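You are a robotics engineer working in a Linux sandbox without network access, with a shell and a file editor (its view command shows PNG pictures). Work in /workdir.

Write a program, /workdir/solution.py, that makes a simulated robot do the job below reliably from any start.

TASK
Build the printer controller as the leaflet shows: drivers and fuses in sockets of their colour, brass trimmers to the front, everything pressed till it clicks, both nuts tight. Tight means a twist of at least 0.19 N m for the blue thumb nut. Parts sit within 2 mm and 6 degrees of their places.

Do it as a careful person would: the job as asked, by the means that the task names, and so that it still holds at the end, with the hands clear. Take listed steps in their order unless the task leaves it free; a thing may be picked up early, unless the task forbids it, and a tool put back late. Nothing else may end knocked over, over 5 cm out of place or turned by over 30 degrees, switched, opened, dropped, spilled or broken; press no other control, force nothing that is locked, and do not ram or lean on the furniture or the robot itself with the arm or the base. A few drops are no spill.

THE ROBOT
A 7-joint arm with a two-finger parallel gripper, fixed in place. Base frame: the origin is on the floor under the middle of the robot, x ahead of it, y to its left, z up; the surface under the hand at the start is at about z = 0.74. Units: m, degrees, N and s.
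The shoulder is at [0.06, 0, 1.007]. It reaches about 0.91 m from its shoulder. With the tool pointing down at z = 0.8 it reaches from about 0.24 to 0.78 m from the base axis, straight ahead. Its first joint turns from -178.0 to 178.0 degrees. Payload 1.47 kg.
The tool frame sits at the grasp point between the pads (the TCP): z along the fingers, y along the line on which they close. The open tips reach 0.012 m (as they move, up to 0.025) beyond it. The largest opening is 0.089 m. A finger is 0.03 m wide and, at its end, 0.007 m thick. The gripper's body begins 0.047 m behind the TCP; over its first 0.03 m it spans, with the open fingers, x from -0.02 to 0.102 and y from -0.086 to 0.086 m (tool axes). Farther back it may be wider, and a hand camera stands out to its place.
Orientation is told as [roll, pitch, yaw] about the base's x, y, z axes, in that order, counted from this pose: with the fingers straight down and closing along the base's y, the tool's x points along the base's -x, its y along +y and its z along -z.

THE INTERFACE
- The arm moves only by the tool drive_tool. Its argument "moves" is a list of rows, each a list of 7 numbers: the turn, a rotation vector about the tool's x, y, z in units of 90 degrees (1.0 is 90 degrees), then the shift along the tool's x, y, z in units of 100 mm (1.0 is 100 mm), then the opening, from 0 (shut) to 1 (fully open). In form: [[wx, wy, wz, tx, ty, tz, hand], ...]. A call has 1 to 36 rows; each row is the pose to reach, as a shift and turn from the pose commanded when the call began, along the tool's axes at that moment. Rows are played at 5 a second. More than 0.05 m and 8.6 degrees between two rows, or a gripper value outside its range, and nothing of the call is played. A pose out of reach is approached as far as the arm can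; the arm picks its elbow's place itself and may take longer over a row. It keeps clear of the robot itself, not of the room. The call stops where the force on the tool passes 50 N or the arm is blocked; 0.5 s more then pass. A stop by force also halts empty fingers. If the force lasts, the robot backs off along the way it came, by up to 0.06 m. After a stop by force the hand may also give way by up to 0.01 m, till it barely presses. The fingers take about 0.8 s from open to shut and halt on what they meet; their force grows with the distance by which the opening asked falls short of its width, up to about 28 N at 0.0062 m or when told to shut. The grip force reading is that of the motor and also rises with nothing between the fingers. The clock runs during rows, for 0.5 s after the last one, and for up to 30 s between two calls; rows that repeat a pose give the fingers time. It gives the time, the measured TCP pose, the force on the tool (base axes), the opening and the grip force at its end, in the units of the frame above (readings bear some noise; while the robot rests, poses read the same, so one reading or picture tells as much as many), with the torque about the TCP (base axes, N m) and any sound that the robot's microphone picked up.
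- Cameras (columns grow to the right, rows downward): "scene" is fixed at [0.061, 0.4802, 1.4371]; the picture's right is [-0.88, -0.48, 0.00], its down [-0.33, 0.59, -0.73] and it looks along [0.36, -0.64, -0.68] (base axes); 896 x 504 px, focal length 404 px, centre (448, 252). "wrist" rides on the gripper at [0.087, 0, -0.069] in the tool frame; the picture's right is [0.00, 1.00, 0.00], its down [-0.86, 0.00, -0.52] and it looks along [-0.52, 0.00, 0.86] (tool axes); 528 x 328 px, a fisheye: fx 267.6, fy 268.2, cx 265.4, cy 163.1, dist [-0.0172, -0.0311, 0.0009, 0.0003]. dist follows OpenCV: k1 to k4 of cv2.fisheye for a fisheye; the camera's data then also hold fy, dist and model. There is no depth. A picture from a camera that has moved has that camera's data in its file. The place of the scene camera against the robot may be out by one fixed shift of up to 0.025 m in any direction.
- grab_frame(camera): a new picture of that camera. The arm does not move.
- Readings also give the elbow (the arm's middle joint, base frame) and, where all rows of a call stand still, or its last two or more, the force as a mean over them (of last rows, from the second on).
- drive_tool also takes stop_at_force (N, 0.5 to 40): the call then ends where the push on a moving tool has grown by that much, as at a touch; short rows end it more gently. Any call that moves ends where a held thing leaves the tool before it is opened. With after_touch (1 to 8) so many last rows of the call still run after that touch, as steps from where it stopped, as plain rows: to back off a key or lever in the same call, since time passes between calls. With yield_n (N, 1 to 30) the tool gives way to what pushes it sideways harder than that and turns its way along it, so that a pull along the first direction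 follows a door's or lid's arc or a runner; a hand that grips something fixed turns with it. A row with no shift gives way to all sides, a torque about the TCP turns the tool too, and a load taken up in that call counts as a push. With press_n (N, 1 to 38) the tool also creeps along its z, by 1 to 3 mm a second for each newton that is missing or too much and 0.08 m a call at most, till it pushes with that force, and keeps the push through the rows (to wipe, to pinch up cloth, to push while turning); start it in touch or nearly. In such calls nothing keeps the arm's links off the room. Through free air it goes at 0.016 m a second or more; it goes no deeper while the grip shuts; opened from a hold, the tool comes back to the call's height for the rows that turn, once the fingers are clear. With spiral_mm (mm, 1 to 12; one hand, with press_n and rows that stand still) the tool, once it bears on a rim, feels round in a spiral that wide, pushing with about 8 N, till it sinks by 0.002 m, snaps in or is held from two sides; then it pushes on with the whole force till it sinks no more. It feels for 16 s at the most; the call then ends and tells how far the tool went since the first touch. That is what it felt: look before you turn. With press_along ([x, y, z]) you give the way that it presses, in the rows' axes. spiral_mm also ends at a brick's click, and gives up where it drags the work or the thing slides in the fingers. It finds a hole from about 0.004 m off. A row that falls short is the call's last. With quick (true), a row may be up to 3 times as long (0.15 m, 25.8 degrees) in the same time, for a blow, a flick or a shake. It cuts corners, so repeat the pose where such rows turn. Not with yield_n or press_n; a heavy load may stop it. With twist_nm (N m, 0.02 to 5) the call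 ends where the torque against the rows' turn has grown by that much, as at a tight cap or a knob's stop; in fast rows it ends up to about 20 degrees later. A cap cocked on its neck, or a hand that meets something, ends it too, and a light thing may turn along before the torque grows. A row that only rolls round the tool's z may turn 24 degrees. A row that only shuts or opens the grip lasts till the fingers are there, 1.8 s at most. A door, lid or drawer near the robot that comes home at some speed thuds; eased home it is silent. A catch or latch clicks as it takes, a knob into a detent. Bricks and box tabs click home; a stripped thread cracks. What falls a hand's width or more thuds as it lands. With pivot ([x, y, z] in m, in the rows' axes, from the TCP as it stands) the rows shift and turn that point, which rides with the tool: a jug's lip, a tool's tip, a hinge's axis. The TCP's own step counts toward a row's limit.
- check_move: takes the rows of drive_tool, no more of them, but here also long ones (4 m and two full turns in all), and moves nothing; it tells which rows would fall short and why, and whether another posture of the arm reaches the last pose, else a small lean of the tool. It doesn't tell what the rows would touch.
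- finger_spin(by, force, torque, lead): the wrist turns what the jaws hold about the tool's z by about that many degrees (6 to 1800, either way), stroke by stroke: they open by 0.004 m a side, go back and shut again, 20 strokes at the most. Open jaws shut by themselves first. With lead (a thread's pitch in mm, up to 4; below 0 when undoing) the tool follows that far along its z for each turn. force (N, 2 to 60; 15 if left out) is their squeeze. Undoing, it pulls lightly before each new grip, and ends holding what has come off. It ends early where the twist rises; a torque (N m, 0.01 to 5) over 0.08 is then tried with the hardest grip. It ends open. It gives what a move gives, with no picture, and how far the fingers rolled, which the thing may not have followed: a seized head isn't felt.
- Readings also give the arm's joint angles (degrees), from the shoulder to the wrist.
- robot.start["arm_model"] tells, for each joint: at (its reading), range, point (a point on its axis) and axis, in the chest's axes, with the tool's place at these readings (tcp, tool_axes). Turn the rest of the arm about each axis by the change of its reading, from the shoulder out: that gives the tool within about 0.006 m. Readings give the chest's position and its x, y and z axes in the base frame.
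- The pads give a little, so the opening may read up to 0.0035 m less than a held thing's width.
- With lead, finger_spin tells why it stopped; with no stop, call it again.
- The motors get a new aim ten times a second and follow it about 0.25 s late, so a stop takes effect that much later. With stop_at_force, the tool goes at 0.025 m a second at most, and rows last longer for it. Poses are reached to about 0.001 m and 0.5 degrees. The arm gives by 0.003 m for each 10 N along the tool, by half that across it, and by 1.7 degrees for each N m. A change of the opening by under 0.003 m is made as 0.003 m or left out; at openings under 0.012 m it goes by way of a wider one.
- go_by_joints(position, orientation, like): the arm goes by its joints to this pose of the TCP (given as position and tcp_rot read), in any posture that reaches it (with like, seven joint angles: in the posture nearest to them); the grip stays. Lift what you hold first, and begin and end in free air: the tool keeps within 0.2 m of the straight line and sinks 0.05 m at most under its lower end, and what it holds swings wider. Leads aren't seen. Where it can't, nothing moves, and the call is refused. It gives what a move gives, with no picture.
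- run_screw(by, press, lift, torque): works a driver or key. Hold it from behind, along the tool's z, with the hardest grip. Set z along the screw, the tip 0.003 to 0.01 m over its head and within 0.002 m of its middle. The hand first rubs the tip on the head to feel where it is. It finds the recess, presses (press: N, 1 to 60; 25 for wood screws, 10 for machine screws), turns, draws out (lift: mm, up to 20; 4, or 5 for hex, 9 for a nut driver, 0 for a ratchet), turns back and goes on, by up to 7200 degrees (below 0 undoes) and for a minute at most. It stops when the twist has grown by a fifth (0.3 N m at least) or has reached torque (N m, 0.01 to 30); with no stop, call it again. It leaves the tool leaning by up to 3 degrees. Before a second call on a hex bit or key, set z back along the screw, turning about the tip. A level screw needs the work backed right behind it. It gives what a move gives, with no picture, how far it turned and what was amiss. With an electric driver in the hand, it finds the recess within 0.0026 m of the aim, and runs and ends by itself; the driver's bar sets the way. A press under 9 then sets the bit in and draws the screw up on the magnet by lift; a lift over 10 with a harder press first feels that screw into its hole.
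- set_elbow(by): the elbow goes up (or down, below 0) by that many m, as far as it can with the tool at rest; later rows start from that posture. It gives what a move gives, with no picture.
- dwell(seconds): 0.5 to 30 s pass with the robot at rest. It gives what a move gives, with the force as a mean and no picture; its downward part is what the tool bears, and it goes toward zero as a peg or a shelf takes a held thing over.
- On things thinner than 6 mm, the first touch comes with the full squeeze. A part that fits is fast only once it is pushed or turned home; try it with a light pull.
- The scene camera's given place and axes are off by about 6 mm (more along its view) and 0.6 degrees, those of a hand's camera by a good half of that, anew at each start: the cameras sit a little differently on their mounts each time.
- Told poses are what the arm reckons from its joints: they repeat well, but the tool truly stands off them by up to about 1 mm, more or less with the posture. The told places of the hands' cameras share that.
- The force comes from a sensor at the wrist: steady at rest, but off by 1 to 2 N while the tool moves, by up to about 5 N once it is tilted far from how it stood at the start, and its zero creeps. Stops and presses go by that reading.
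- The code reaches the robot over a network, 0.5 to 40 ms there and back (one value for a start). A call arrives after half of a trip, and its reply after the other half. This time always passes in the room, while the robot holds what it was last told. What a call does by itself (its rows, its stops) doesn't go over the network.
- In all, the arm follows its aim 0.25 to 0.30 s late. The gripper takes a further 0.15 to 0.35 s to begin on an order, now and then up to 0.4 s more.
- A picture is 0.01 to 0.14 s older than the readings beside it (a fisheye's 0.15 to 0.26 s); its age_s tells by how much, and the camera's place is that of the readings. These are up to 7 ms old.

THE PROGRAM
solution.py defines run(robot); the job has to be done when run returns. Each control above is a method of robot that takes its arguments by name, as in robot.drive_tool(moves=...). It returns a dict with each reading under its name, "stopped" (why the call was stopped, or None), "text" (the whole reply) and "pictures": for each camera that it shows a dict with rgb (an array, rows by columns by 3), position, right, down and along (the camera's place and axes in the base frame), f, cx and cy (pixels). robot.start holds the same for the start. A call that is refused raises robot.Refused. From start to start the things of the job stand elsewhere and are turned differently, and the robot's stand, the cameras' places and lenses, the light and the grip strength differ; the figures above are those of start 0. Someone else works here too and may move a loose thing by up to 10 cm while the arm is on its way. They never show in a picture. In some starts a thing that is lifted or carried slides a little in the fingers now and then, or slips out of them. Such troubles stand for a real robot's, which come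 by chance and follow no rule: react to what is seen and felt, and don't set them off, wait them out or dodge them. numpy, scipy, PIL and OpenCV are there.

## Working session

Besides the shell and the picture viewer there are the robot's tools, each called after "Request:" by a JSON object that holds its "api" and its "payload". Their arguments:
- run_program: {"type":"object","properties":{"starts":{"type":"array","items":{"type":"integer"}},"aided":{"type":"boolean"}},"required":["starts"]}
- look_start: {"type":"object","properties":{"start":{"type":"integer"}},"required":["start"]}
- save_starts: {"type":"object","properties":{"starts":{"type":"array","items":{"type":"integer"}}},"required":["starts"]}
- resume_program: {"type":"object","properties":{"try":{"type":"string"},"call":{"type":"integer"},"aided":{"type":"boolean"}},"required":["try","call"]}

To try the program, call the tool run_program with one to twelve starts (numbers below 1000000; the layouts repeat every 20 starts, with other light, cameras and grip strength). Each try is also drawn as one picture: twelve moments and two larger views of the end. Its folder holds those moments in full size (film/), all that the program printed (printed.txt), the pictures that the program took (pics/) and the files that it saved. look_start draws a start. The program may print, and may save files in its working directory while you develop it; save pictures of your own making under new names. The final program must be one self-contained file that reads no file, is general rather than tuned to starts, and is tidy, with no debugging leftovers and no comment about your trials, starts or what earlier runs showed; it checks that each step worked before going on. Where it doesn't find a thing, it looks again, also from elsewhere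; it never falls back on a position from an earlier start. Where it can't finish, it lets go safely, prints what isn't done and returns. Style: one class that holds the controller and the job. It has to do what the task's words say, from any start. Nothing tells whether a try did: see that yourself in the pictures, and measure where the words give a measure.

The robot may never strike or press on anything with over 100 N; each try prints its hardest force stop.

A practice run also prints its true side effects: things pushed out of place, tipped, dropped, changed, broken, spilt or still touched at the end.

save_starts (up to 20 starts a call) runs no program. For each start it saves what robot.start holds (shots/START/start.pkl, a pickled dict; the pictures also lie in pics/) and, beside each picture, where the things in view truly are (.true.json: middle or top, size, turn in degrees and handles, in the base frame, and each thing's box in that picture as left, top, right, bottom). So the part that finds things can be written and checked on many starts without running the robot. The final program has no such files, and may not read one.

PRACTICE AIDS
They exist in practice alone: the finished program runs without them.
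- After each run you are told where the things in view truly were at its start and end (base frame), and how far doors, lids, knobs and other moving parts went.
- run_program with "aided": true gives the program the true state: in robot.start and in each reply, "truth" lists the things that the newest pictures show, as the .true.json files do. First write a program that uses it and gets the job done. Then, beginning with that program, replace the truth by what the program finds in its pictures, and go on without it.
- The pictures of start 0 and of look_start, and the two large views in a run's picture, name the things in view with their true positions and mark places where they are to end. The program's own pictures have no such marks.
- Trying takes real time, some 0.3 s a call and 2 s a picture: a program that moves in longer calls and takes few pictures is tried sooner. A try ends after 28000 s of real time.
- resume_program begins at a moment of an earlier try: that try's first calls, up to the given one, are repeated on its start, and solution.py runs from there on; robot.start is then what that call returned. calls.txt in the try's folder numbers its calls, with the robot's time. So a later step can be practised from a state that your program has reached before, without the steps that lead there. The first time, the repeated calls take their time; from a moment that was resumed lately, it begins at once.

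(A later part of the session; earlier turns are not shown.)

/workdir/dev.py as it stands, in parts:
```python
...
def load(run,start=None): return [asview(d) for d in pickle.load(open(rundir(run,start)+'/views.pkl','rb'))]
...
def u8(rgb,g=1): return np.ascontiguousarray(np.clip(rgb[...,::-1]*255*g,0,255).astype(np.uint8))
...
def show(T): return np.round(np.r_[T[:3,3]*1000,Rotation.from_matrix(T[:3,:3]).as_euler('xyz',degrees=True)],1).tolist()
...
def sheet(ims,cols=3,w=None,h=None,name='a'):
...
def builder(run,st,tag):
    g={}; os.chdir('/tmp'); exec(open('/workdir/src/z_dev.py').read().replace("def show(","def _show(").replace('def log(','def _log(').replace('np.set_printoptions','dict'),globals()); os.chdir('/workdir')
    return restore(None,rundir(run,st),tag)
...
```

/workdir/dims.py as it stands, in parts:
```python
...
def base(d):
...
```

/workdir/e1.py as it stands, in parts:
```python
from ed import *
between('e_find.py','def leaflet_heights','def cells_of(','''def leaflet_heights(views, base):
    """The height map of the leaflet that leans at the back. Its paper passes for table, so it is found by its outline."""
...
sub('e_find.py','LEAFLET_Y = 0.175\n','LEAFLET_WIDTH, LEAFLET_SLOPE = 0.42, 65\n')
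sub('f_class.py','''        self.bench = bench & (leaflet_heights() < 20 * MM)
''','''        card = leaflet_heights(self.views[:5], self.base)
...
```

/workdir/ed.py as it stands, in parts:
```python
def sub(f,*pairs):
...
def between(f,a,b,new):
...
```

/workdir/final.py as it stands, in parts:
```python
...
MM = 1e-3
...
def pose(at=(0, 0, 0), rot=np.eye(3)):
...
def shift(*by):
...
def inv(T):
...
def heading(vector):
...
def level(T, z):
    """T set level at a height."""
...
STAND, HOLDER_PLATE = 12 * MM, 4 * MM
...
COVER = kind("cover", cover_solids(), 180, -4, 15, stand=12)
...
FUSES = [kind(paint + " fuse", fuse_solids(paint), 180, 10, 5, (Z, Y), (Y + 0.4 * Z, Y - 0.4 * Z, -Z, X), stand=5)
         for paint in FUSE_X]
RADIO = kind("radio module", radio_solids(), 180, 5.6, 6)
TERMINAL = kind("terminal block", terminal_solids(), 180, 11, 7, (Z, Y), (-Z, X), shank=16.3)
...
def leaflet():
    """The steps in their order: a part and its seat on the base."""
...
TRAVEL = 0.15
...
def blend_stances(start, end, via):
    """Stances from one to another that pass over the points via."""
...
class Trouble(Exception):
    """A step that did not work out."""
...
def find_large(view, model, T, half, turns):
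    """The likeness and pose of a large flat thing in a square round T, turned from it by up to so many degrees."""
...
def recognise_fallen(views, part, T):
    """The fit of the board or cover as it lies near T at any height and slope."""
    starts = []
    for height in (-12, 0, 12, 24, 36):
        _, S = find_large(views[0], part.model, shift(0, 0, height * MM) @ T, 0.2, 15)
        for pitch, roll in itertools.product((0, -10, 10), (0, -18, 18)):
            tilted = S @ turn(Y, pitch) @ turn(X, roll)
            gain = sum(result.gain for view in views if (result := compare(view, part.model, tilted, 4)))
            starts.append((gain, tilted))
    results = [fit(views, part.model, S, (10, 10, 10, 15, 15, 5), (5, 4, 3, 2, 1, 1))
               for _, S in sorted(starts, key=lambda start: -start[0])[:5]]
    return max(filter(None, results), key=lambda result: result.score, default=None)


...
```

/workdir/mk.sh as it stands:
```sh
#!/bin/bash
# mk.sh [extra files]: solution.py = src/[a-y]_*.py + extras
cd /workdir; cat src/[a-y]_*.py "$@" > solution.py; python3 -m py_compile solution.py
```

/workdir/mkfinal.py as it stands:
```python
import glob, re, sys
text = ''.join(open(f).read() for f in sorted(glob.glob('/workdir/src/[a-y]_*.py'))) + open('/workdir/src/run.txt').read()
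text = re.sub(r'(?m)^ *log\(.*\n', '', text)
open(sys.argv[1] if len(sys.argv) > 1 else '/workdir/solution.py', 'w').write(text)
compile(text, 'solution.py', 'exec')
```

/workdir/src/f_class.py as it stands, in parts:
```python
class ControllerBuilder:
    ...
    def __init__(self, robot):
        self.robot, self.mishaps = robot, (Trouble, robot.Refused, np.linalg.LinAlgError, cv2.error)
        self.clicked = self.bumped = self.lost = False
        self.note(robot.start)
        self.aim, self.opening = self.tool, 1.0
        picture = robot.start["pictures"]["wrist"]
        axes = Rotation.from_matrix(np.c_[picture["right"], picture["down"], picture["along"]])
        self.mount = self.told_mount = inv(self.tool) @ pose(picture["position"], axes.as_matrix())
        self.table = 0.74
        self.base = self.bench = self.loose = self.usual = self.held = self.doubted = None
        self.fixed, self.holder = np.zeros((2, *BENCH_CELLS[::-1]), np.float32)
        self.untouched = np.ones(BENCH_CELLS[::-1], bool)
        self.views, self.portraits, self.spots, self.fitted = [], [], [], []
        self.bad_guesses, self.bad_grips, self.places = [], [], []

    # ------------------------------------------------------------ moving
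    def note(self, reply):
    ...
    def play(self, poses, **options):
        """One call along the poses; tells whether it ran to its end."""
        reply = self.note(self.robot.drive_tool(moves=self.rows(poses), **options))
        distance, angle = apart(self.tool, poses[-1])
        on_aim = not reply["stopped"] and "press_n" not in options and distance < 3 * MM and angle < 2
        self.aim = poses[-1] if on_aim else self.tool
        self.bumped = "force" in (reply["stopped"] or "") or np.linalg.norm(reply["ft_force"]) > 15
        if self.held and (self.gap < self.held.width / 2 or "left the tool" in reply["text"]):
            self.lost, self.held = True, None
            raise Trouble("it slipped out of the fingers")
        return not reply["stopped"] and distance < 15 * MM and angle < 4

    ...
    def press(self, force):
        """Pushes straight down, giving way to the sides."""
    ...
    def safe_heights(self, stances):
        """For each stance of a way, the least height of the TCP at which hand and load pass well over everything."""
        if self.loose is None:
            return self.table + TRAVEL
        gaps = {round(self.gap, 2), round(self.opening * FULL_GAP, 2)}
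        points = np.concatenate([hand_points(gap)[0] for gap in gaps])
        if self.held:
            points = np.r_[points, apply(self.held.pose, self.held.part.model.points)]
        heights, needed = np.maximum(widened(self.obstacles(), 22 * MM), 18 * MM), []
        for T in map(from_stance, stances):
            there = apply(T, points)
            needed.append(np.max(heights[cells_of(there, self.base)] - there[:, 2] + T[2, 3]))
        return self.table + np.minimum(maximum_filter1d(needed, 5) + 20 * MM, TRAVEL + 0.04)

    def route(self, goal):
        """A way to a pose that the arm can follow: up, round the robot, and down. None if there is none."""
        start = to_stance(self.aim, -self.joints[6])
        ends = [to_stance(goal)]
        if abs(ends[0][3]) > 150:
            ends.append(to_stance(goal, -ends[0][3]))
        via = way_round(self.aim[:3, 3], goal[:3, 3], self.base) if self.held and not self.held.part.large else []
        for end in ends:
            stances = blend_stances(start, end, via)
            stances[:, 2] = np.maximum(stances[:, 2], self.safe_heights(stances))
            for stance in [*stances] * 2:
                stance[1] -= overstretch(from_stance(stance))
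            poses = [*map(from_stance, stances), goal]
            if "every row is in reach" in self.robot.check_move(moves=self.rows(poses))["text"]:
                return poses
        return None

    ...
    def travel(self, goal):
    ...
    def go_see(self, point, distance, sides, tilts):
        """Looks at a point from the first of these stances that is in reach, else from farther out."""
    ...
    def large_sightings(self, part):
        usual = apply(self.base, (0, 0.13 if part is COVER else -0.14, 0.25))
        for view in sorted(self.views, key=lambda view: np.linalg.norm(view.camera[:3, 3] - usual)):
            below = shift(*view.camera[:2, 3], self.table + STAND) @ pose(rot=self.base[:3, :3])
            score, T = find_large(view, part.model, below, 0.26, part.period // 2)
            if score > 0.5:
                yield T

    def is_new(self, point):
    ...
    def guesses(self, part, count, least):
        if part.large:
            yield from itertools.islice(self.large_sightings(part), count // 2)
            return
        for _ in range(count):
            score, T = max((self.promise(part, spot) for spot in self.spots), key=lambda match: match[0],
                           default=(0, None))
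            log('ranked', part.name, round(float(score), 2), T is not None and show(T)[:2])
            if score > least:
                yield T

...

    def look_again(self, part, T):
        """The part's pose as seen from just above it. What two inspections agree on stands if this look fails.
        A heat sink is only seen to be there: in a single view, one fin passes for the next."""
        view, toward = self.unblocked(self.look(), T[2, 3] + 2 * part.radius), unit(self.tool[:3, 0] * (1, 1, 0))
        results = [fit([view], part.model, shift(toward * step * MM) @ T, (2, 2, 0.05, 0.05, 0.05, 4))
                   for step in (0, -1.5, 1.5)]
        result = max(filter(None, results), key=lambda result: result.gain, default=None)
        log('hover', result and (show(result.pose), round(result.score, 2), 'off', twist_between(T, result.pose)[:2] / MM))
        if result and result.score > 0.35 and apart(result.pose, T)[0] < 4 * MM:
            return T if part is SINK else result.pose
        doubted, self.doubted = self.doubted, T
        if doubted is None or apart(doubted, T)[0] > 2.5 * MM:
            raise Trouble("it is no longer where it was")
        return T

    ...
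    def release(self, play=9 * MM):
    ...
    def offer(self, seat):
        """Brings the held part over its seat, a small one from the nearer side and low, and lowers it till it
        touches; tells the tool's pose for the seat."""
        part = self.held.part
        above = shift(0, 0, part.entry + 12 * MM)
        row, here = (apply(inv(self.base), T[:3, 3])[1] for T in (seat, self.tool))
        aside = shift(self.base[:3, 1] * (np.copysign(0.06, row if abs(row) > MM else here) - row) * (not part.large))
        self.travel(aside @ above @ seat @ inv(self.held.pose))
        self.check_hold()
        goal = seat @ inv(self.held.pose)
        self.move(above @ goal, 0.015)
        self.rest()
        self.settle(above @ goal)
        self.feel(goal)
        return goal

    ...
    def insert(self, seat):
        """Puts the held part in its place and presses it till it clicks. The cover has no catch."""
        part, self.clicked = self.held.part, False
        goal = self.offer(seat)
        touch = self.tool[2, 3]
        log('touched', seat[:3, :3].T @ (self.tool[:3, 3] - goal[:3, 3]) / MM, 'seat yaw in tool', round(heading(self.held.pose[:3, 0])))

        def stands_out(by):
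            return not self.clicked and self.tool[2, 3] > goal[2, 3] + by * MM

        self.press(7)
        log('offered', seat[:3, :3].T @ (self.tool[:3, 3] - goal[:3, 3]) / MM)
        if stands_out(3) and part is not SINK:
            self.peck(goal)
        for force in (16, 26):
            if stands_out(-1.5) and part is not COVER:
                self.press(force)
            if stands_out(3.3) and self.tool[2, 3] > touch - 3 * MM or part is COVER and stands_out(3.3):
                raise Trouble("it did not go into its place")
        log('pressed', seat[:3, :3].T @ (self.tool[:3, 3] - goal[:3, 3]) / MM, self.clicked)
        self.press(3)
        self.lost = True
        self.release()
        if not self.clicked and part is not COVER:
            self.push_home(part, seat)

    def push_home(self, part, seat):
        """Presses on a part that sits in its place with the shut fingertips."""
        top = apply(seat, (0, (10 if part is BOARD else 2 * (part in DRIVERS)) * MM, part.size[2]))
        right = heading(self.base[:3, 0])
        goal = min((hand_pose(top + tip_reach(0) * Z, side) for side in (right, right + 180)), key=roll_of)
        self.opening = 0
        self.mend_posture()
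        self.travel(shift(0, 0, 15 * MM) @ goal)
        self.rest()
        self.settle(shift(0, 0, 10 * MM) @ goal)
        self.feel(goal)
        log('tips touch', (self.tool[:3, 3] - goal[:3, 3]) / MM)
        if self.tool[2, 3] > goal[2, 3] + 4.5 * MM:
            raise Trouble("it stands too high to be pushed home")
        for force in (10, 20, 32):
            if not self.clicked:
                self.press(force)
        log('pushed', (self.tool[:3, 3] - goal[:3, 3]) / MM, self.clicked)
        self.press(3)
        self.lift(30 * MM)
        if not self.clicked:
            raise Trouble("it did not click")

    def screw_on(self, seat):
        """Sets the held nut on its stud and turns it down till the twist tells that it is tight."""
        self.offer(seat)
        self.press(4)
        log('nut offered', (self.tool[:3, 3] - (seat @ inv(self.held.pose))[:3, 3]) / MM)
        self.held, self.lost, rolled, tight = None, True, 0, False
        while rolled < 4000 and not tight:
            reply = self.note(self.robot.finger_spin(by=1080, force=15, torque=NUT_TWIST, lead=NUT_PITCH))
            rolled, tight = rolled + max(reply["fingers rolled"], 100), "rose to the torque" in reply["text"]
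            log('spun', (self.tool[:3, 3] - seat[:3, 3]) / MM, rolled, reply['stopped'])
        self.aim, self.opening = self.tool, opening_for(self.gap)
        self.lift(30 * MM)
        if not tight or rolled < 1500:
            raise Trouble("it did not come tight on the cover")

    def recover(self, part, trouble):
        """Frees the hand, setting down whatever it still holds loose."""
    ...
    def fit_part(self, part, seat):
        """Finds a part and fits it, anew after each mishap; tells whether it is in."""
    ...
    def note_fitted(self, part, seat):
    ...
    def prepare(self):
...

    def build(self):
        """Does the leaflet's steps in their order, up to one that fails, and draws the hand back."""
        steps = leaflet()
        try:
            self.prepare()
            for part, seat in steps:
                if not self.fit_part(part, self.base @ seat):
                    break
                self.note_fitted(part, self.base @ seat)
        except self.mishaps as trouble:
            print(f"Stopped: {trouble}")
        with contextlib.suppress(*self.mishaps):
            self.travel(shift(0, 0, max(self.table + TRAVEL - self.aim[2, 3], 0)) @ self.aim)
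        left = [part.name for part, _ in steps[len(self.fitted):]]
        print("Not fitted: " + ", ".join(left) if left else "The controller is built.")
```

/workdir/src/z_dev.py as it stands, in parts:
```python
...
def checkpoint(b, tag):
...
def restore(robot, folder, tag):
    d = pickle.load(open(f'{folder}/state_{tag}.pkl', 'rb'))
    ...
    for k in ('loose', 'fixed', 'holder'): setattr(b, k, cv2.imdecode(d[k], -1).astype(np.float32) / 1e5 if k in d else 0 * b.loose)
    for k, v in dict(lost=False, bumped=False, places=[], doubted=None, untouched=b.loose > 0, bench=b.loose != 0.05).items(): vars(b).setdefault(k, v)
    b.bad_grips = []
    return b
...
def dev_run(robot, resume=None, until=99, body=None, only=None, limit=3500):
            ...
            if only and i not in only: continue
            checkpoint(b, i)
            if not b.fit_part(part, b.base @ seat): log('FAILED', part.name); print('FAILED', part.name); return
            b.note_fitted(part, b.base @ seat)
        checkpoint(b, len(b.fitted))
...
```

```bash
cd /workdir
cat > t.py <<'EOF'
from ed import *
sub('f_class.py',
'''        self.bad_guesses, self.bad_grips, self.places = [], [], []
''','''        self.bad_guesses, self.bad_grips, self.places, self.last_held = [], [], [], {}
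''',
'''        if self.held and (self.gap < self.held.width / 2 or "left the tool" in reply["text"]):
            self.lost, self.held = True, None
            raise Trouble("it slipped out of the fingers")
''','''        if self.held:
            self.last_held[self.held.part.name] = self.tool @ self.held.pose
            if self.gap < self.held.width / 2 or "left the tool" in reply["text"]:
                self.lost, self.held = True, None
                raise Trouble("it slipped out of the fingers")
''',
'''        for end in ends:
            stances = blend_stances(start, end, via)
''','''        for points, end in itertools.product([via, []] if via else [via], ends):
            stances = blend_stances(start, end, points)
''',
'''        if part.large:
            yield from itertools.islice(self.large_sightings(part), count // 2)
            return
''','''        if part.large:
            if self.lost and part.name in self.last_held:
                yield level(self.last_held[part.name], self.table + STAND)
            yield from itertools.islice(self.large_sightings(part), count // 2)
            return
''',
'''        for view in sorted(self.views, key=lambda view: np.linalg.norm(view.camera[:3, 3] - usual)):
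            below = shift(*view.camera[:2, 3], self.table + STAND) @ pose(rot=self.base[:3, :3])
            score, T = find_large(view, part.model, below, 0.26, part.period // 2)
            if score > 0.5:
                yield T
''','''        views = sorted(self.views, key=lambda view: np.linalg.norm(view.camera[:3, 3] - usual))
        for height, view in itertools.product((STAND, 50 * MM)[:1 + self.lost], views):
            below = shift(*view.camera[:2, 3], self.table + height) @ pose(rot=self.base[:3, :3])
            score, T = find_large(view, part.model, below, 0.26, part.period // 2)
            if score > 0.5:
                yield level(T, self.table + STAND)
''',
'''        aside = shift(self.base[:3, 1] * (np.copysign(0.06, row if abs(row) > MM else here) - row) * (not part.large))
        self.travel(aside @ above @ seat @ inv(self.held.pose))
''','''        aside = self.base[:3, 1] * (np.copysign(0.06, row if abs(row) > MM else here) - row) * (not part.large)
        stops = [shift(share * aside) @ above @ seat @ inv(self.held.pose) for share in (1, 0.5, 0)]
        self.travel(next(filter(self.route, stops), stops[-1]))
''',
'''        self.lost = True
        self.release()
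        if not self.clicked and part is not COVER:
''','''        self.lost = True
        toward_fuses = part in (RADIO, TERMINAL) and abs(self.tool[:3, 1] @ self.base[:3, 0]) > 0.7
        self.release(5 * MM if toward_fuses else 9 * MM)
        if not self.clicked and part is not COVER:
''',
'''        """Presses on a part that sits in its place with the shut fingertips."""''',
'''        """Presses with the shut fingertips on a part that sits in its place, harder till it has clicked."""''',
'''        for force in (10, 20, 32):
            if not self.clicked:
''','''        self.press(14)
        for force in (22, 32):
            if not self.clicked:
''',
'''    def screw_on(self, seat):''','''    def firm_up(self, part, seat):
        """Presses a part that has clicked level and all the way down."""
        self.clicked = True
        for _ in range(3):
            try:
                return self.push_home(part, seat)
            except self.mishaps as trouble:
                self.recover(part, trouble)
        if not self.clicked:
            raise Trouble(f"the {part.name} has come loose")

    def screw_on(self, seat):''',
'''            for part, seat in steps:
                if not self.fit_part(part, self.base @ seat):
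''','''            for part, seat in steps:
                for pressed, its_seat in steps:
                    if part is COVER and pressed in (*FUSES, RADIO):
                        self.firm_up(pressed, self.base @ its_seat)
                if not self.fit_part(part, self.base @ seat):
''')
sub('e_find.py', 'for height in (-12, 0, 12, 24, 36):', 'for height in (-12, 0, 12, 24, 36, 48):')
between('f_class.py', '''    def build(self):''', None, '''    def build(self):
        """Does the leaflet's steps in their order, up to one that fails, and draws the hand back."""
        steps = leaflet()
        try:
            self.prepare()
            for part, seat in steps:
                if part is COVER:
                    self.firm_up(steps)
                if not self.fit_part(part, self.base @ seat):
                    break
                self.note_fitted(part, self.base @ seat)
        except self.mishaps as trouble:
            print(f"Stopped: {trouble}")
        with contextlib.suppress(*self.mishaps):
            self.travel(shift(0, 0, max(self.table + TRAVEL - self.aim[2, 3], 0)) @ self.aim)
        left = [part.name for part, _ in steps[len(self.fitted):]]
        print("Not fitted: " + ", ".join(left) if left else "The controller is built.")
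''')
between('f_class.py', '''    def firm_up(self, part, seat):''', '    def screw_on', '''    def firm_up(self, steps):
        """Presses fuses and radio module level and all the way down: they click before that, and fingers brush them."""
        for part, seat in (step for step in steps if step[0] in (*FUSES, RADIO)):
            self.clicked = True
            for _ in range(3):
                try:
                    self.push_home(part, self.base @ seat)
                    break
                except self.mishaps as trouble:
                    self.recover(part, trouble)
            if not self.clicked:
                raise Trouble(f"the {part.name} has come loose")

''')
sub('z_dev.py', "            checkpoint(b, i)\n            if not b.fit_part", "            checkpoint(b, i)\n            if part is COVER and not only: b.firm_up(leaflet())\n            if not b.fit_part", "dict(lost=False,", "dict(last_held={}, lost=False,")
EOF
python3 t.py; python3 mkfinal.py final.py; python3 lint.py final.py;  awk 'length>120{print FILENAME":"NR": "length": "$0}' final.py | cut -c1-170; grep "checkpoint 16" runs/039_start{183,173,157,162}/log.txt; grep "checkpoint 11" runs/039_start173/log.txt; sed -n '1295,1302p' runs/039_start183/calls.txt | cut -c1-150
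cat > x1.py <<'EOF'
def run(robot):
    def body(b):
        b.note(robot.start); b.aim, b.opening, b.lost, b.robot.n = b.tool, 0, True, 1300
        b.last_held['cover'] = b.base @ shift(0, 0, 0.07)
        for i, (part, seat) in list(enumerate(leaflet()))[16:]:
            if not b.fit_part(part, b.base @ seat): print('FAILED'); return
            b.note_fitted(part, b.base @ seat)
    dev_run(robot, resume=('039_start183', 16), body=body, limit=1900)
EOF
./mk.sh src/z_dev.py x1.py
```

```text
unused top ['run']
unused fields ['then']
runs/039_start183/log.txt:# ==== checkpoint 16 call 1266 real 2790 sim 612
runs/039_start173/log.txt:# ==== checkpoint 16 call 2586 real 3591 sim 1187
runs/039_start157/log.txt:# ==== checkpoint 16 call 1162 real 1204 sim 574
runs/039_start162/log.txt:# ==== checkpoint 16 call 1951 real 2140 sim 892
# ==== checkpoint 11 call 1373 real 1768 sim 625
1295 1885.8 s dwell
1296 1885.8 s grab_frame
1297 1889.6 s drive_tool
1298 1891.0 s dwell
1299 1892.1 s drive_tool
1300 1893.5 s drive_tool
1301 1893.5 s check_move
1302 1893.6 s check_move
```

Request:
{"api": "resume_program", "payload": {"try": "039_start183", "call": 1300, "aided": true}}

```text
start 183: the program ran to its end; ended at 2534 s after 198 calls; force stops 0; side effects: none; picture: runs/040_start183/film.png
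truly, at the start (base frame, m): controller cover middle [0.479, 0.51, 0.756], turned -45.0 degrees; controller board middle [0.192, 0.389, 0.757], turned -48.0 degrees; red stepper driver middle [0.532, 0.226, 0.746], turned -28.0 degrees; green stepper driver middle [0.296, 0.292, 0.746], turned -47.0 degrees; purple stepper driver middle [0.443, 0.124, 0.746], turned -31.0 degrees; white stepper driver middle [0.396, 0.313, 0.746], turned -65.0 degrees; blue stepper driver middle [0.369, 0.254, 0.746], turned -51.0 degrees; small heat sink middle [0.454, 0.449, 0.746], turned -3.0 degrees; small heat sink middle [0.526, 0.332, 0.746], turned 140.0 degrees; small heat sink middle [0.554, 0.383, 0.746], turned 107.0 degrees; small heat sink middle [0.596, 0.329, 0.746], turned -67.0 degrees; small heat sink middle [0.271, 0.238, 0.746], turned -176.0 degrees; radio module middle [0.366, 0.516, 0.747], turned 69.0 degrees; red fuse middle [0.244, 0.569, 0.755], turned -45.0 degrees; yellow fuse middle [0.213, 0.538, 0.755], turned -45.0 degrees; green terminal block middle [0.249, 0.462, 0.745], turned -30.0 degrees
truly, at the end (base frame, m): controller cover middle [0.387, 0.422, 0.788], turned -45.0 degrees; controller board middle [0.387, 0.423, 0.756], turned -45.0 degrees; green terminal block middle [0.427, 0.358, 0.764], turned 135.0 degrees; green terminal block middle [0.322, 0.462, 0.764], turned -45.0 degrees; cover fan middle [0.387, 0.422, 0.793], turned 45.0 degrees; blue thumb nut middle [0.311, 0.5, 0.794], turned -25.0 degrees; blue thumb nut middle [0.464, 0.346, 0.794], turned -132.0 degrees; cover rest middle [0.479, 0.51, 0.746], turned -45.0 degrees; bed glue tube middle [0.564, 0.126, 0.782], turned -45.0 degrees; sensor case middle [0.513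, 0.075, 0.764], turned -45.0 degrees; white tray middle [0.695, 0.2, 0.751], turned -45.0 degrees; circuit board rest middle [0.192, 0.389, 0.746], turned -48.0 degrees; leaflet middle [0.627, 0.623, 0.873], turned -51.0 degrees; rod oil bottle middle [0.621, 0.069, 0.784], turned -45.0 degrees; grease pot middle [0.57, 0.018, 0.765], turned -45.0 degrees
```

```bash
cd /workdir; ./nt 040 183 | head -30; cat > x1.py <<'EOF'
def run(robot):
    def body(b):
        steps = leaflet()
        for i in (11, 12, 13):
            part, seat = steps[i]
            if not b.fit_part(part, b.base @ seat): print('FAILED'); return
            b.note_fitted(part, b.base @ seat)
        def tell():
            b.go_see(b.base[:3, 3], 0.25, [heading(b.base[:3, 1])], [10, 25])
            print([(t['name'], t['centre'][2], t['tilt'], t['foot_top_z']) for t in b.robot.truth if 'fuse' in t['name'] or 'radio' in t['name']])
        tell(); b.firm_up(steps); tell()
    dev_run(robot, resume=('039_start173', 11), body=body, limit=2000)
EOF
./mk.sh src/z_dev.py x1.py
```

```text
inspect cover [387.0 424.8 792.0 -0.6 3.7 -45.6] 0.58
grip cover [-0.0 0.0 17.7 180.0 0.0 0.0] cost 0 0 w 58.2 gap 68.2 direct
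hover [388.0 423.2 791.9 -0.6 4.4 -45.3] 0.64 'off' [1. -1.7]
short -0.4
truth in hand [0.4 -0. -0.5] tilt 1 yaw -180
in hand 0.82 227.7 [-0.1 0.1 -0.2] [-0.8 -0.2 -0.2] 0.74 207.89 [-0.1 0.2 -1.4] [-0.7 0.8 -0.1] gap 0.0
touched [0.1 -0.5 1.2] seat yaw in tool 0
offered [0.4 -0.6 0.8]
pressed [0.4 -0.6 0.8] False
ranked fan 1.05 [447.9 229.4]
inspect fan [447.7 229.2 739.8 0.1 -0.0 58.7] 0.73 0.86 True
grip fan [0.0 -4.0 29.2 -180.0 0.0 -90.0] cost 956 956 w 40.0 gap 45.0 direct
hover [447.5 229.1 739.9 0.0 0.0 58.6] 0.73 'off' [-0.2 -0.1]
short 0.0
truth in hand [-0.5 0.8 0.3] tilt 0 yaw -90
in hand 0.58 13.13 [0.3 0.3 -0.5] [-0.2 0.4 0. ] 0.58 13.18 [0.6 0.3 -0.8] [-0.2 0.1 0.1] gap 0.0
touched [-0.4 0.2 1.1] seat yaw in tool -90
offered [-0.1 -0.4 0.9]
pressed [-0.5 -0.1 -0.5] True
ranked thumb nut 1.03 [587.2 410.2]
inspect thumb nut [587.8 410.1 739.6 -1.0 -2.7 11.3] 0.76 0.87 True
grip thumb nut [3.5 -2.0 28.2 180.0 0.0 150.0] cost 121 121 w 24.3 gap 34.3 direct
hover [587.1 410.5 739.9 -0.0 -0.0 8.6] 0.64 'off' [-0.2 0.3]
short -1.0
truth in hand [0.2 0.6 -0.2] tilt 0 yaw 59
in hand 0.56 4.26 [-0.3 0.2 -0.3] [0.1 2.3 -0.1] 0.58 4.35 [0.3 0.3 -0.9] [0.1 2.2 -0.1] gap 0.0
nut offered [0.2 0.1 6.1]
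spun [-0.1 0.2 31.4] 1070.0 None
spun [0.2 -0.2 28.2] 1990.0 None
spun [0.4 -0.1 27.8] 2124.0 the twist at the wrist rose to the torque asked for
```

Request:
{"api": "resume_program", "payload": {"try": "039_start173", "call": 1373, "aided": true}}

```text
start 173: the program ran to its end; ended at 2767 s after 627 calls; force stops 0; side effects: care glue tipped; care glue was pushed out of place; picture: runs/041_start173/film.png
truly, at the start (base frame, m): controller cover middle [0.557, 0.045, 0.756], turned -94.0 degrees; controller board middle [0.325, 0.064, 0.757], turned -88.0 degrees; red stepper driver middle [0.326, -0.09, 0.746], turned -123.0 degrees; green stepper driver middle [0.31, -0.135, 0.746], turned 65.0 degrees; purple stepper driver middle [0.316, -0.322, 0.746], turned -97.0 degrees; white stepper driver middle [0.251, -0.044, 0.746], turned -93.0 degrees; blue stepper driver middle [0.269, -0.141, 0.746], turned -88.0 degrees; small heat sink middle [0.235, -0.262, 0.746], turned -14.0 degrees; small heat sink middle [0.302, -0.231, 0.746], turned 85.0 degrees; small heat sink middle [0.504, -0.274, 0.746], turned 90.0 degrees; small heat sink middle [0.25, -0.2, 0.746], turned -81.0 degrees; small heat sink middle [0.268, -0.081, 0.746], turned 48.0 degrees; radio module middle [0.594, -0.204, 0.747], turned -19.0 degrees; red fuse middle [0.535, 0.197, 0.743], turned 127.0 degrees; yellow fuse middle [0.244, 0.16, 0.743], turned 37.0 degrees; green terminal block middle [0.248, 0.062, 0.745], turned -107.0 degrees
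truly, at the end (base frame, m): controller cover middle [0.559, 0.046, 0.756], turned -93.0 degrees; controller board middle [0.423, -0.025, 0.756], turned -90.0 degrees; red stepper driver middle [0.438, 0.043, 0.761], turned -90.0 degrees; green stepper driver middle [0.438, 0.009, 0.761], turned -90.0 degrees; purple stepper driver middle [0.438, -0.025, 0.761], turned -90.0 degrees; white stepper driver middle [0.437, -0.059, 0.761], turned -90.0 degrees; blue stepper driver middle [0.437, -0.093, 0.761], turned -90.0 degrees; small heat sink middle [0.44, -0.093, 0.773], turned 90.0 degrees; small heat sink middle [0.44, 0.043, 0.773], turned 89.0 degrees; small heat sink middle [0.44, -0.025, 0.773], turned 90.0 degrees; small heat sink middle [0.44, -0.059, 0.773], turned -91.0 degrees; small heat sink middle [0.44, 0.009, 0.773], turned 90.0 degrees; radio module middle [0.594, -0.204, 0.747], turned -19.0 degrees; red fuse middle [0.405, 0.012, 0.764], turned 90.0 degrees; green terminal block middle [0.248, 0.062, 0.745], turned -107.0 degrees; green terminal block middle [0.484, 0.024, 0.745], turned -97.0 degrees
red fuse: it slipped out of the fingers
red fuse: it is no longer where it was
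red fuse: the grip missed it
red fuse: the arm stopped short
n _logged_look
    v = _look(self)
  File "solution.py", line 1298, in look
    picture = self.robot.grab_frame(camera="wrist")["pictures"]["wrist"]
              ~~~~~~~~~~~~~~~~~~~~~^^^^^^^^^^^^^^^^
  File "solution.py", line 2044, in call
    if self.n > LIMIT[0]: raise KeyboardInterrupt('call limit')
                          ^^^^^^^^^^^^^^^^^^^^^^^^^^^^^^^^^^^^^
KeyboardInterrupt: call limit
```

```bash
cd /workdir; ./nt 041 173 "" 210 | head -90
```

```text
ranked red fuse 1.02 [526.6 192.0]
inspect red fuse [527.8 191.0 741.5 88.6 -1.7 127.4] 0.79 0.86 True
 truth [-0.4 0.1 0.6] 127.0 90
grip red fuse [0.0 23.7 5.5 90.0 -90.0 0.0] cost 432 32 w 18.8 gap 28.8 
hover [527.9 191.4 742.4 90.0 -0.0 127.2] 0.8 'off' [-0. 0.4]
short -0.1
put down [562.9 -144.8 742.5 90.0 -0.0 180.0] cost -906 touch -0.3
inspect red fuse [563.7 -145.2 741.0 86.2 -0.3 179.9] 0.77 0.95 True
 truth [0.4 0.8 0.6] -180.0 90
grip red fuse [0.0 23.7 26.9 180.0 30.0 90.0] cost 0 0 w 18.8 gap 28.8 slanted direct
hover [563.6 -145.4 742.4 90.0 -0.0 179.6] 0.78 'off' [0. -0.1]
slant touch -0.7534060055550684
short 0.4
TROUBLE red fuse it slipped out of the fingers
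stray red fuse [52. -12. 7.] 0.04
 truth stray [] found False
ranked red fuse 1.25 [320.9 -330.2]
inspect red fuse [321.2 -330.4 742.0 88.8 1.2 94.2] 0.82 0.93 True
 truth [0.3 0.7 0.5] 95.0 90
grip red fuse [-1.8 27.5 9.1 103.2 -27.2 -27.2] cost 14703 13603 w 24.8 gap 34.8 
in the way? red fuse 0.85 [320.7 -89.6 9.4 0.2 -90.0 0.0]
inspect red fuse [321.2 -330.5 742.3 88.2 0.7 94.3] 0.86 0.78 True
 truth [0.3 0.7 0.5] 95.0 90
in the way? red fuse 1.25 [305.4 -100.9 0.4 68.2 0.0 -179.8]
in the way? red fuse 1.25 [305.5 -101.5 2.5 90.0 0.0 -179.8]
in the way? red fuse 0.85 [320.7 -89.6 9.4 0.2 -90.0 0.0]
inspect red fuse [321.1 -330.3 741.9 88.8 0.6 94.4] 0.86 0.9 True
 truth [0.4 0.6 0.5] 95.0 90
in the way? red fuse 1.25 [305.4 -100.9 0.4 68.2 0.0 -179.8]
in the way? red fuse 1.25 [305.5 -101.5 2.5 90.0 0.0 -179.8]
grip red fuse [-1.8 27.5 9.1 103.2 -27.2 -27.2] cost 14703 13603 w 24.8 gap 34.8 
hover [322.0 -330.3 742.5 90.0 0.0 95.0] 0.17 'off' [0.9 0.1]
TROUBLE red fuse it is no longer where it was
ranked red fuse 1.25 [320.9 -330.2]
inspect red fuse [321.2 -321.8 742.0 87.7 1.5 81.0] 0.88 0.96 True
 truth [0.5 0.2 0.5] 81.0 90
grip red fuse [8.1 26.3 2.5 -53.4 -28.2 122.5] cost 8911 8511 w 25.2 gap 35.2 
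in the way? red fuse 0.85 [320.7 -89.6 9.4 0.2 -90.0 0.0]
inspect red fuse [321.0 -321.9 741.9 88.5 1.9 81.2] 0.86 0.95 True
 truth [0.6 0.3 0.5] 81.0 90
in the way? red fuse 1.25 [305.4 -100.9 0.4 68.2 0.0 -179.8]
in the way? red fuse 1.25 [305.5 -101.5 2.5 90.0 0.0 -179.8]
in the way? red fuse 0.85 [320.7 -89.6 9.4 0.2 -90.0 0.0]
inspect red fuse [320.8 -321.9 742.3 89.9 1.4 81.2] 0.86 0.96 True
 truth [0.7 0.4 0.5] 81.0 90
in the way? red fuse 1.25 [305.4 -100.9 0.4 68.2 0.0 -179.8]
in the way? red fuse 1.25 [305.5 -101.5 2.5 90.0 0.0 -179.8]
grip red fuse [8.1 26.3 2.5 -53.4 -28.2 122.5] cost 8911 8511 w 25.2 gap 35.2 
hover [321.2 -321.9 742.5 90.0 0.0 80.2] 0.68 'off' [0.1 -0.2]
short 0.4
TROUBLE red fuse the grip missed it
ranked red fuse 1.25 [320.9 -330.2]
inspect red fuse [331.5 -340.5 741.8 88.3 1.0 102.7] 0.83 0.97 True
 truth [0.3 0.3 0.5] 103.0 90
grip red fuse [-1.8 27.5 9.1 103.2 -27.2 -27.2] cost 17218 16118 w 24.8 gap 29.8 
in the way? red fuse 0.85 [320.7 -89.6 9.4 0.2 -90.0 0.0]
inspect red fuse [331.5 -340.3 742.0 89.7 1.4 102.5] 0.83 0.96 True
 truth [0.2 0.2 0.5] 103.0 90
in the way? red fuse 1.25 [305.4 -100.9 0.4 68.2 0.0 -179.8]
inspect red fuse [331.4 -340.4 742.5 90.0 1.2 102.2] 0.84 0.97 True
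 truth [0.4 0.4 0.5] 103.0 90
in the way? red fuse 1.25 [305.5 -101.5 2.5 90.0 0.0 -179.8]
inspect red fuse [331.5 -340.6 742.1 88.9 1.6 102.6] 0.8 0.97 True
 truth [0.3 0.4 0.5] 103.0 90
in the way? heat sink 0.61 [369.6 -72.3 0.0 0.0 0.0 90.2]
in the way? red fuse 0.85 [320.7 -89.6 9.4 0.2 -90.0 0.0]
inspect red fuse [331.6 -340.4 742.1 89.4 1.8 102.5] 0.84 0.87 True
 truth [0.1 0.2 0.5] 103.0 90
in the way? red fuse 1.25 [305.4 -100.9 0.4 68.2 0.0 -179.8]
inspect red fuse [331.5 -340.4 741.8 88.3 0.8 102.8] 0.81 0.96 True
 truth [0.3 0.2 0.5] 103.0 90
in the way? red fuse 1.25 [305.5 -101.5 2.5 90.0 0.0 -179.8]
inspect red fuse [331.4 -340.4 741.9 89.5 1.9 102.8] 0.81 0.96 True
 truth [0.2 0.1 0.5] 103.0 90
in the way? heat sink 0.61 [369.6 -72.3 0.0 0.0 0.0 90.2]
grip red fuse [-1.8 27.5 9.1 103.2 -27.2 -27.2] cost 17218 16118 w 24.8 gap 29.8 
hover [331.9 -340.3 742.5 90.0 0.0 102.0] 0.68 'off' [0.5 0.1]
short -0.4
put down [337.7 -106.4 742.5 90.0 0.0 -30.0] cost -843 touch -0.1
inspect red fuse [339.0 -105.3 742.0 87.7 0.4 -31.4] 0.87 0.85 True
 truth [-0.2 -0.6 0.5] -31.0 90
grip red fuse [-0.0 23.7 26.9 180.0 30.0 90.0] cost 0 0 w 18.8 gap 28.8 slanted direct
hover [339.1 -105.5 742.5 90.0 -0.0 -30.8] 0.86 'off' [-0. -0.3]
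slant touch -0.9116711338869044
short 0.2
truth in hand [-1. 0.1 0.2] tilt 1 yaw 0
in hand 0.35 2.57 [-0.7 0. 0. ] [0. -0.8 -0. ] 0.24 1.77 [0. 0.1 -1.4] [0. -2.3 -0. ] gap 0.0
touched [-0.8 0.1 9.9] seat yaw in tool 90
offered [-0.6 -0.1 9.1]
pecked [0.9 0.1 8. ] 1.1
```

View /workdir/runs/041_start173/film.png

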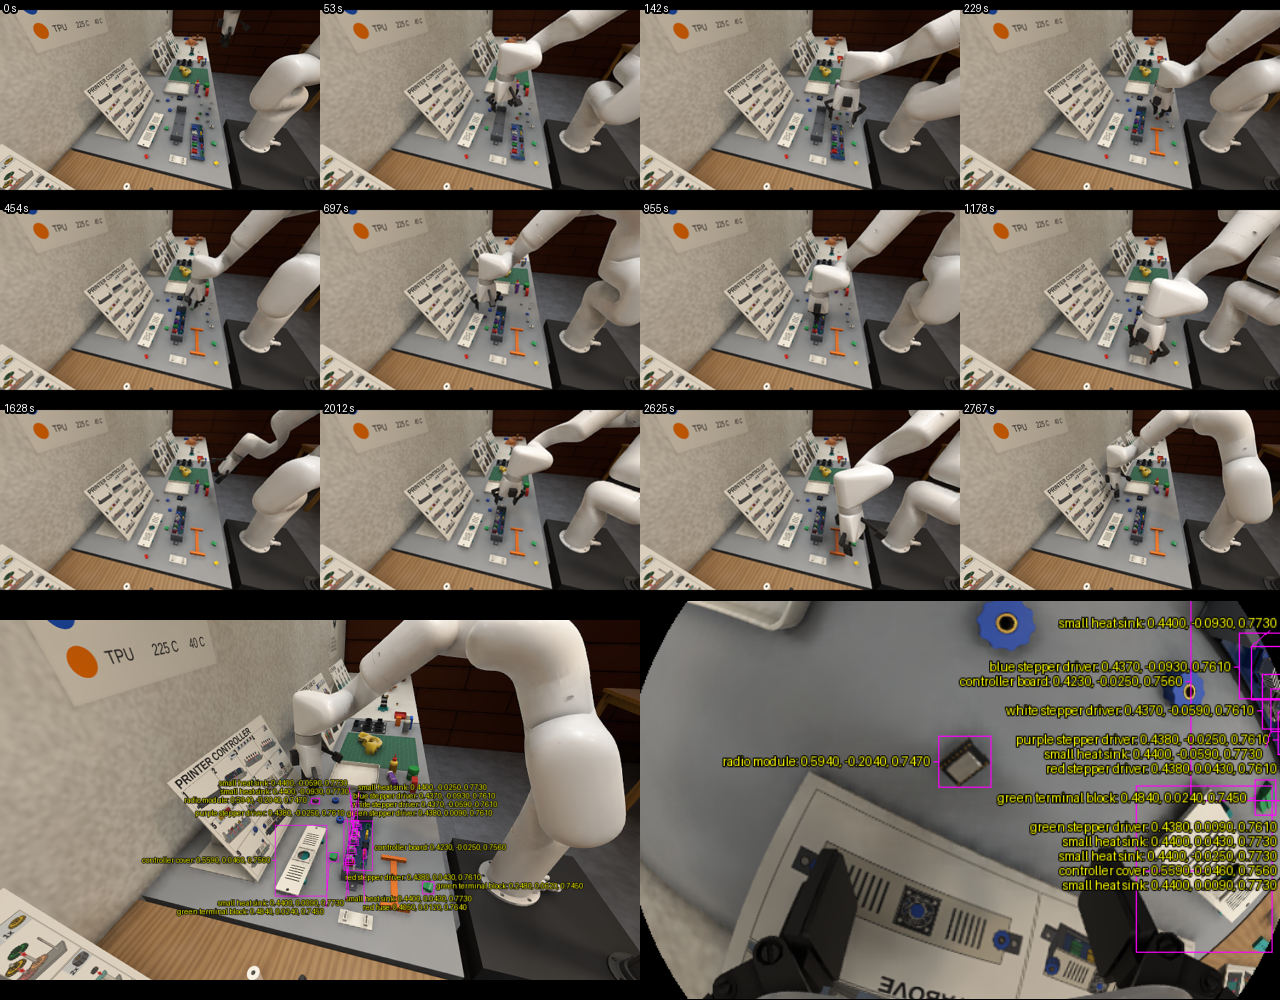

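```bash
cd /workdir; ./nt 041 173 "" 210 | sed -n '90,140p'; grep -n "slipped" -B12 runs/041_start173/log.txt | cut -c1-230 | head -30; cat > t.py <<'EOF'
from dev import *
V=load('041',173); last=None
for v in V:
    for t in v.truth or []:
        if isinstance(t,dict) and 'glue' in t['name']:
            e=(t['centre'],t['tilt'])
            if e!=last: print(v.number,v.name,e,t['size'],show(v.tool)); last=e
print({t['name']:(t['centre'],t['size']) for v in V[:30] for t in v.truth or [] if isinstance(t,dict) and 'centre' in t and t['centre'][1]<-0.28})
EOF
python3 t.py
```

```text
pecked [0.9 0.1 8. ] 1.1
TROUBLE red fuse the arm stopped short
travel failed False
put down [349.1 -247.9 742.5 90.0 -0.0 -165.0] cost -800 touch -0.4
ranked red fuse 1.35 [349.1 -247.9]
inspect red fuse [348.3 -247.1 742.1 87.1 -0.2 -164.7] 0.87 0.84 True
 truth [0.1 1. 0.5] -165.0 90
grip red fuse [0.0 23.7 26.9 -180.0 30.0 90.0] cost 0 0 w 18.8 gap 28.8 slanted direct
hover [348.1 -247.1 742.5 90.0 -0.0 -165.2] 0.84 'off' [-0.3 0. ]
slant touch -0.5328121027915467
short -0.2
truth in hand [-1.2 0.6 -0. ] tilt 0 yaw 0
in hand 0.32 2.29 [-0.8 -0.1 -0.1] [-0. 0.2 0. ] 0.33 1.8 [0. -0. -1.5] [-0.1 -4. 0. ] gap 0.0
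touched [-0.2 0.3 5.1] seat yaw in tool 90
offered [-0.2 0.3 4.1]
pecked [0.4 -0.6 1.8] 2.3
pressed [-0.8 0.5 -1.9] True
ranked yellow fuse 0.93 [240.0 166.9]
inspect yellow fuse [238.5 167.6 741.5 88.1 -0.1 36.8] 0.87 0.93 True
 truth [-0.3 0. 0.5] 37.0 90
grip yellow fuse [-0.0 23.7 17.5 90.0 -90.0 0.0] cost 464 64 w 18.8 gap 28.8 
hover [238.4 167.9 742.5 90.0 0.0 36.9] 0.86 'off' [-0.2 0.3]
short -0.5
put down [277.8 -256.7 742.5 90.0 0.0 150.0] cost -866 touch -0.0
inspect yellow fuse [279.2 -257.1 741.8 88.7 0.7 149.8] 0.84 0.85 True
 truth [0.1 0.9 0.6] 150.0 90
grip yellow fuse [-0.0 23.7 26.9 -180.0 30.0 90.0] cost 0 0 w 18.8 gap 28.8 slanted direct
hover [279.2 -256.8 742.4 90.0 0.0 150.3] 0.86 'off' [-0. 0.3]
slant touch -0.6706962113628423
short 0.3
truth in hand [-0. 0.9 0. ] tilt 0 yaw 0
in hand 0.51 5.72 [-0.1 0.1 -0.2] [0.1 -0.5 -0. ] 0.36 3.38 [-0. 0.1 -1.7] [0. -1. -0.] gap 0.0
touched [0.3 -0.1 4.7] seat yaw in tool 90
offered [0.3 0.1 4. ]
pecked [0. -0.3 2. ] 2.0
pressed [-0. 0.2 -1.8] True
ranked radio module 0.93 [593.8 -204.4]
END Traceback most recent call last:
39-# slant touch -0.7534060055550684
40-1429 follow<settle 1 563.7 -118.9 765.4 [0.1, 60.0, 89.7] F [0.4, 0.1, -0.6] g 28.8 q7 125
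41-1431 follow<settle 1 563.6 -117.6 766.7 [0.0, 60.0, 89.2] F [0.5, 0.1, -0.9] g 28.8 q7 125
42-# short 0.4
43-1434 set_gap<take 3 563.5 -117.7 766.7 [0.0, 60.0, 89.2] F [0.7, 0.2, -0.4] g 18.8 q7 125
44-1435 creep<take 5 6 563.6 -118.3 778.2 [0.1, 60.0, 89.2] F [0.6, -0.1, -0.9] g 18.8 q7 124
45-1436 check offer<insert row 17 (row 17: joint 4 at its end (1 is at the shoulder); short by 0.074 m and 0.0 degrees; another posture of 
46-1437 check offer<insert row 13, 15 (row 13: the arm would meet the robot's body; short by 0.019 m and 5.0 degrees; another posture of th
47-1438 check offer<insert row 15 (row 15: joint 4 at its end (1 is at the shoulder); short by 0.074 m and 0.0 degrees; another posture of 
48-1439 check offer<insert row 7, 9 (row 7: the arm would meet the robot's body; short by 0.024 m and 12.0 degrees; another posture of the 
49-1442 follow<travel 22 391.2 -188.7 830.7 [38.3, -4.2, -171.1] F [0.8, 0.2, -0.7] g 18.8 q7 34
50-1443 follow<travel 22 366.3 -156.5 833.0 [29.2, -17.1, -134.9] F [0.6, -0.4, -0.6] g 0.0 q7 0 stopped in row 8: the held thing left the tool; the commanded pose is now the measured one
51:# TROUBLE red fuse it slipped out of the fingers
{'red fuse': ([0.331, -0.329, 0.743], [0.019, 0.005, 0.019])}
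```

```bash
cd /workdir; cat > t.py <<'EOF'
from dev import *
V=load('041',173)
sel=[v for v in V if np.linalg.norm(v.tool[:2,3]-[0.33,-0.33])<0.12 and 'survey' not in v.name]
print([(v.number,v.name[:12]) for v in sel])
pick=[v for i,v in enumerate(sel) if 'look_again' in v.name or i==0 or 'look_again' in sel[i-1].name or i+1<len(sel) and 'look_again' in sel[i+1].name]
ims=[]
for v in pick[:9]:
    im=u8(v.rgb,1.3); cv2.putText(im,f'{v.number} {v.name[:10]}',(5,20),0,0.6,(0,255,255),2); ims.append(im)
sheet(ims,3)
EOF
python3 t.py; grep -n "look_again" -B4 -A7 runs/041_start173/log.txt | grep -v "#" | sed -n '22,60p' | cut -c1-200
```

```text
[(26, 'close_views<'), (27, 'close_views<'), (28, 'close_views<'), (29, 'close_views<'), (30, 'close_views<'), (31, 'close_views<'), (32, 'close_views<'), (33, 'close_views<'), (34, 'look_again<t'), (35, 'close_views<'), (36, 'close_views<'), (37, 'close_views<'), (38, 'close_views<'), (39, 'close_views<'), (40, 'close_views<'), (41, 'look_again<t'), (42, 'close_views<'), (43, 'close_views<'), (44, 'close_views<'), (45, 'close_views<'), (46, 'close_views<'), (47, 'close_views<'), (48, 'close_views<'), (49, 'close_views<'), (50, 'close_views<'), (51, 'close_views<'), (52, 'close_views<'), (53, 'close_views<'), (54, 'close_views<'), (55, 'close_views<'), (56, 'look_again<t'), (61, 'close_views<'), (62, 'close_views<'), (63, 'look_again<t'), (68, 'close_views<'), (69, 'close_views<'), (70, 'look_again<t')]
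151-1616 follow<travel 6 298.9 -279.9 788.7 [0.0, 39.9, 120.2] F [0.3, 0.5, -0.6] g 88.5 q7 -5
--
177-1649 follow<travel 16 325.2 -313.8 799.7 [-0.3, 48.0, 125.6] F [0.7, 0.4, -1.0] g 34.7 q7 107
178:1651 picture 41 look_again<take<fetch
180-1652 follow<settle 1 325.1 -314.9 799.7 [0.5, 47.7, 125.6] F [0.1, 0.4, -0.7] g 34.7 q7 107
181-1654 creep<take 16 5 324.7 -314.6 769.2 [-0.1, 48.3, 125.3] F [0.3, 0.3, -0.8] g 34.7 q7 110
183-1656 set_gap<take 3 324.6 -314.7 769.2 [0.0, 48.3, 125.3] F [0.2, 0.4, -0.7] g 0.0 q7 110
185-1658 set_gap<recover 3 324.6 -314.7 769.2 [0.0, 48.3, 125.3] F [0.1, 0.2, -0.6] g 0.0 q7 110
--
246-1743 follow<travel 22 341.5 -339.9 801.0 [0.0, -23.9, -107.7] F [-0.4, 0.4, -0.7] g 29.7 q7 -69
247:1745 picture 56 look_again<take<fetch
249-1746 creep<take 16 5 340.6 -340.4 769.6 [0.0, -23.9, -107.7] F [0.0, 0.6, -0.6] g 29.7 q7 -61
251-1748 set_gap<take 3 340.7 -340.6 770.0 [0.0, -23.9, -107.7] F [-0.2, 0.3, -0.2] g 24.9 q7 -61
252-1749 creep<take 5 6 340.5 -340.1 781.5 [0.0, -23.9, -107.7] F [0.0, 0.0, -1.0] g 24.9 q7 -64
253-1753 follow<travel 22 351.2 -180.6 808.2 [-5.1, -7.2, 164.1] F [-0.4, 0.1, -0.2] g 24.9 q7 -21
254-1754 follow<travel 10 332.2 -111.8 779.4 [-0.1, -23.8, 119.9] F [-0.5, -0.1, -0.2] g 24.9 q7 23
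--
267-1772 follow<travel 15 324.5 -128.2 796.6 [-0.7, 60.1, -122.1] F [-0.6, 0.3, -0.5] g 28.3 q7 -162
268:1774 picture 59 look_again<take<fetch
270-1775 follow<settle 1 325.3 -129.1 796.8 [0.1, 60.2, -121.0] F [-0.7, 0.1, -0.2] g 28.3 q7 -163
271-1777 creep<take 12 5 325.4 -129.1 769.4 [0.1, 60.3, -120.5] F [-0.6, -0.3, -0.4] g 28.3 q7 -167
272-1778 creep<take 10 3 325.7 -129.1 765.3 [0.1, 60.3, -120.5] F [-0.6, -0.6, -0.1] g 28.3 q7 -167 stopped in row 10: TOUCH
274-1780 follow<settle 1 325.7 -129.0 765.5 [0.0, 59.6, -120.5] F [-0.6, -0.4, -0.3] g 28.3 q7 -167
275-1782 follow<settle 1 324.4 -128.1 766.4 [-0.7, 59.9, -121.7] F [-0.8, -0.3, -0.7] g 28.3 q7 -167
--
350-1869 follow<travel 22 343.5 -228.4 822.7 [32.7, 35.4, 152.9] F [0.2, -0.2, -0.6] g 28.8 q7 105
351-1870 follow<travel 7 341.8 -221.3 796.3 [-0.5, 60.1, 105.2] F [0.2, -0.4, -0.6] g 28.8 q7 165
352:1872 picture 63 look_again<take<fetch
354-1873 follow<settle 1 341.0 -221.4 797.5 [-0.4, 60.1, 104.5] F [0.0, 0.1, -0.8] g 28.8 q7 164
355-1875 creep<take 12 5 341.1 -221.2 769.5 [0.6, 60.1, 105.3] F [-0.2, -0.1, -0.8] g 28.8 q7 170
356-1876 creep<take 10 3 340.7 -221.1 765.7 [0.6, 60.1, 105.3] F [0.0, 0.0, -0.6] g 28.8 q7 170 stopped in row 9: TOUCH
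358-1878 follow<settle 1 341.0 -221.2 765.8 [0.1, 59.8, 104.9] F [0.0, -0.2, -0.8] g 28.8 q7 170
--
393-1918 follow<travel 22 260.3 149.2 930.3 [-6.4, -4.4, -152.7] F [-0.3, -0.3, -0.3] g 28.3 q7 -9
394-1919 follow<travel 16 248.7 154.4 797.6 [0.2, -0.3, 126.9] F [-0.7, -0.5, -0.4] g 28.3 q7 63
395:1921 picture 67 look_again<take<fetch
397-1922 follow<settle 1 249.3 153.0 796.5 [0.1, 0.2, 127.0] F [0.0, -0.4, -0.2] g 28.3 q7 65
398-1924 follow<settle 1 249.2 154.3 797.8 [0.1, 0.2, 127.0] F [-0.1, -0.3, -0.2] g 28.3 q7 65
399-1926 creep<take 16 5 248.8 154.7 765.6 [-0.1, -0.3, 126.5] F [-0.1, -0.5, -0.1] g 28.3 q7 69
```

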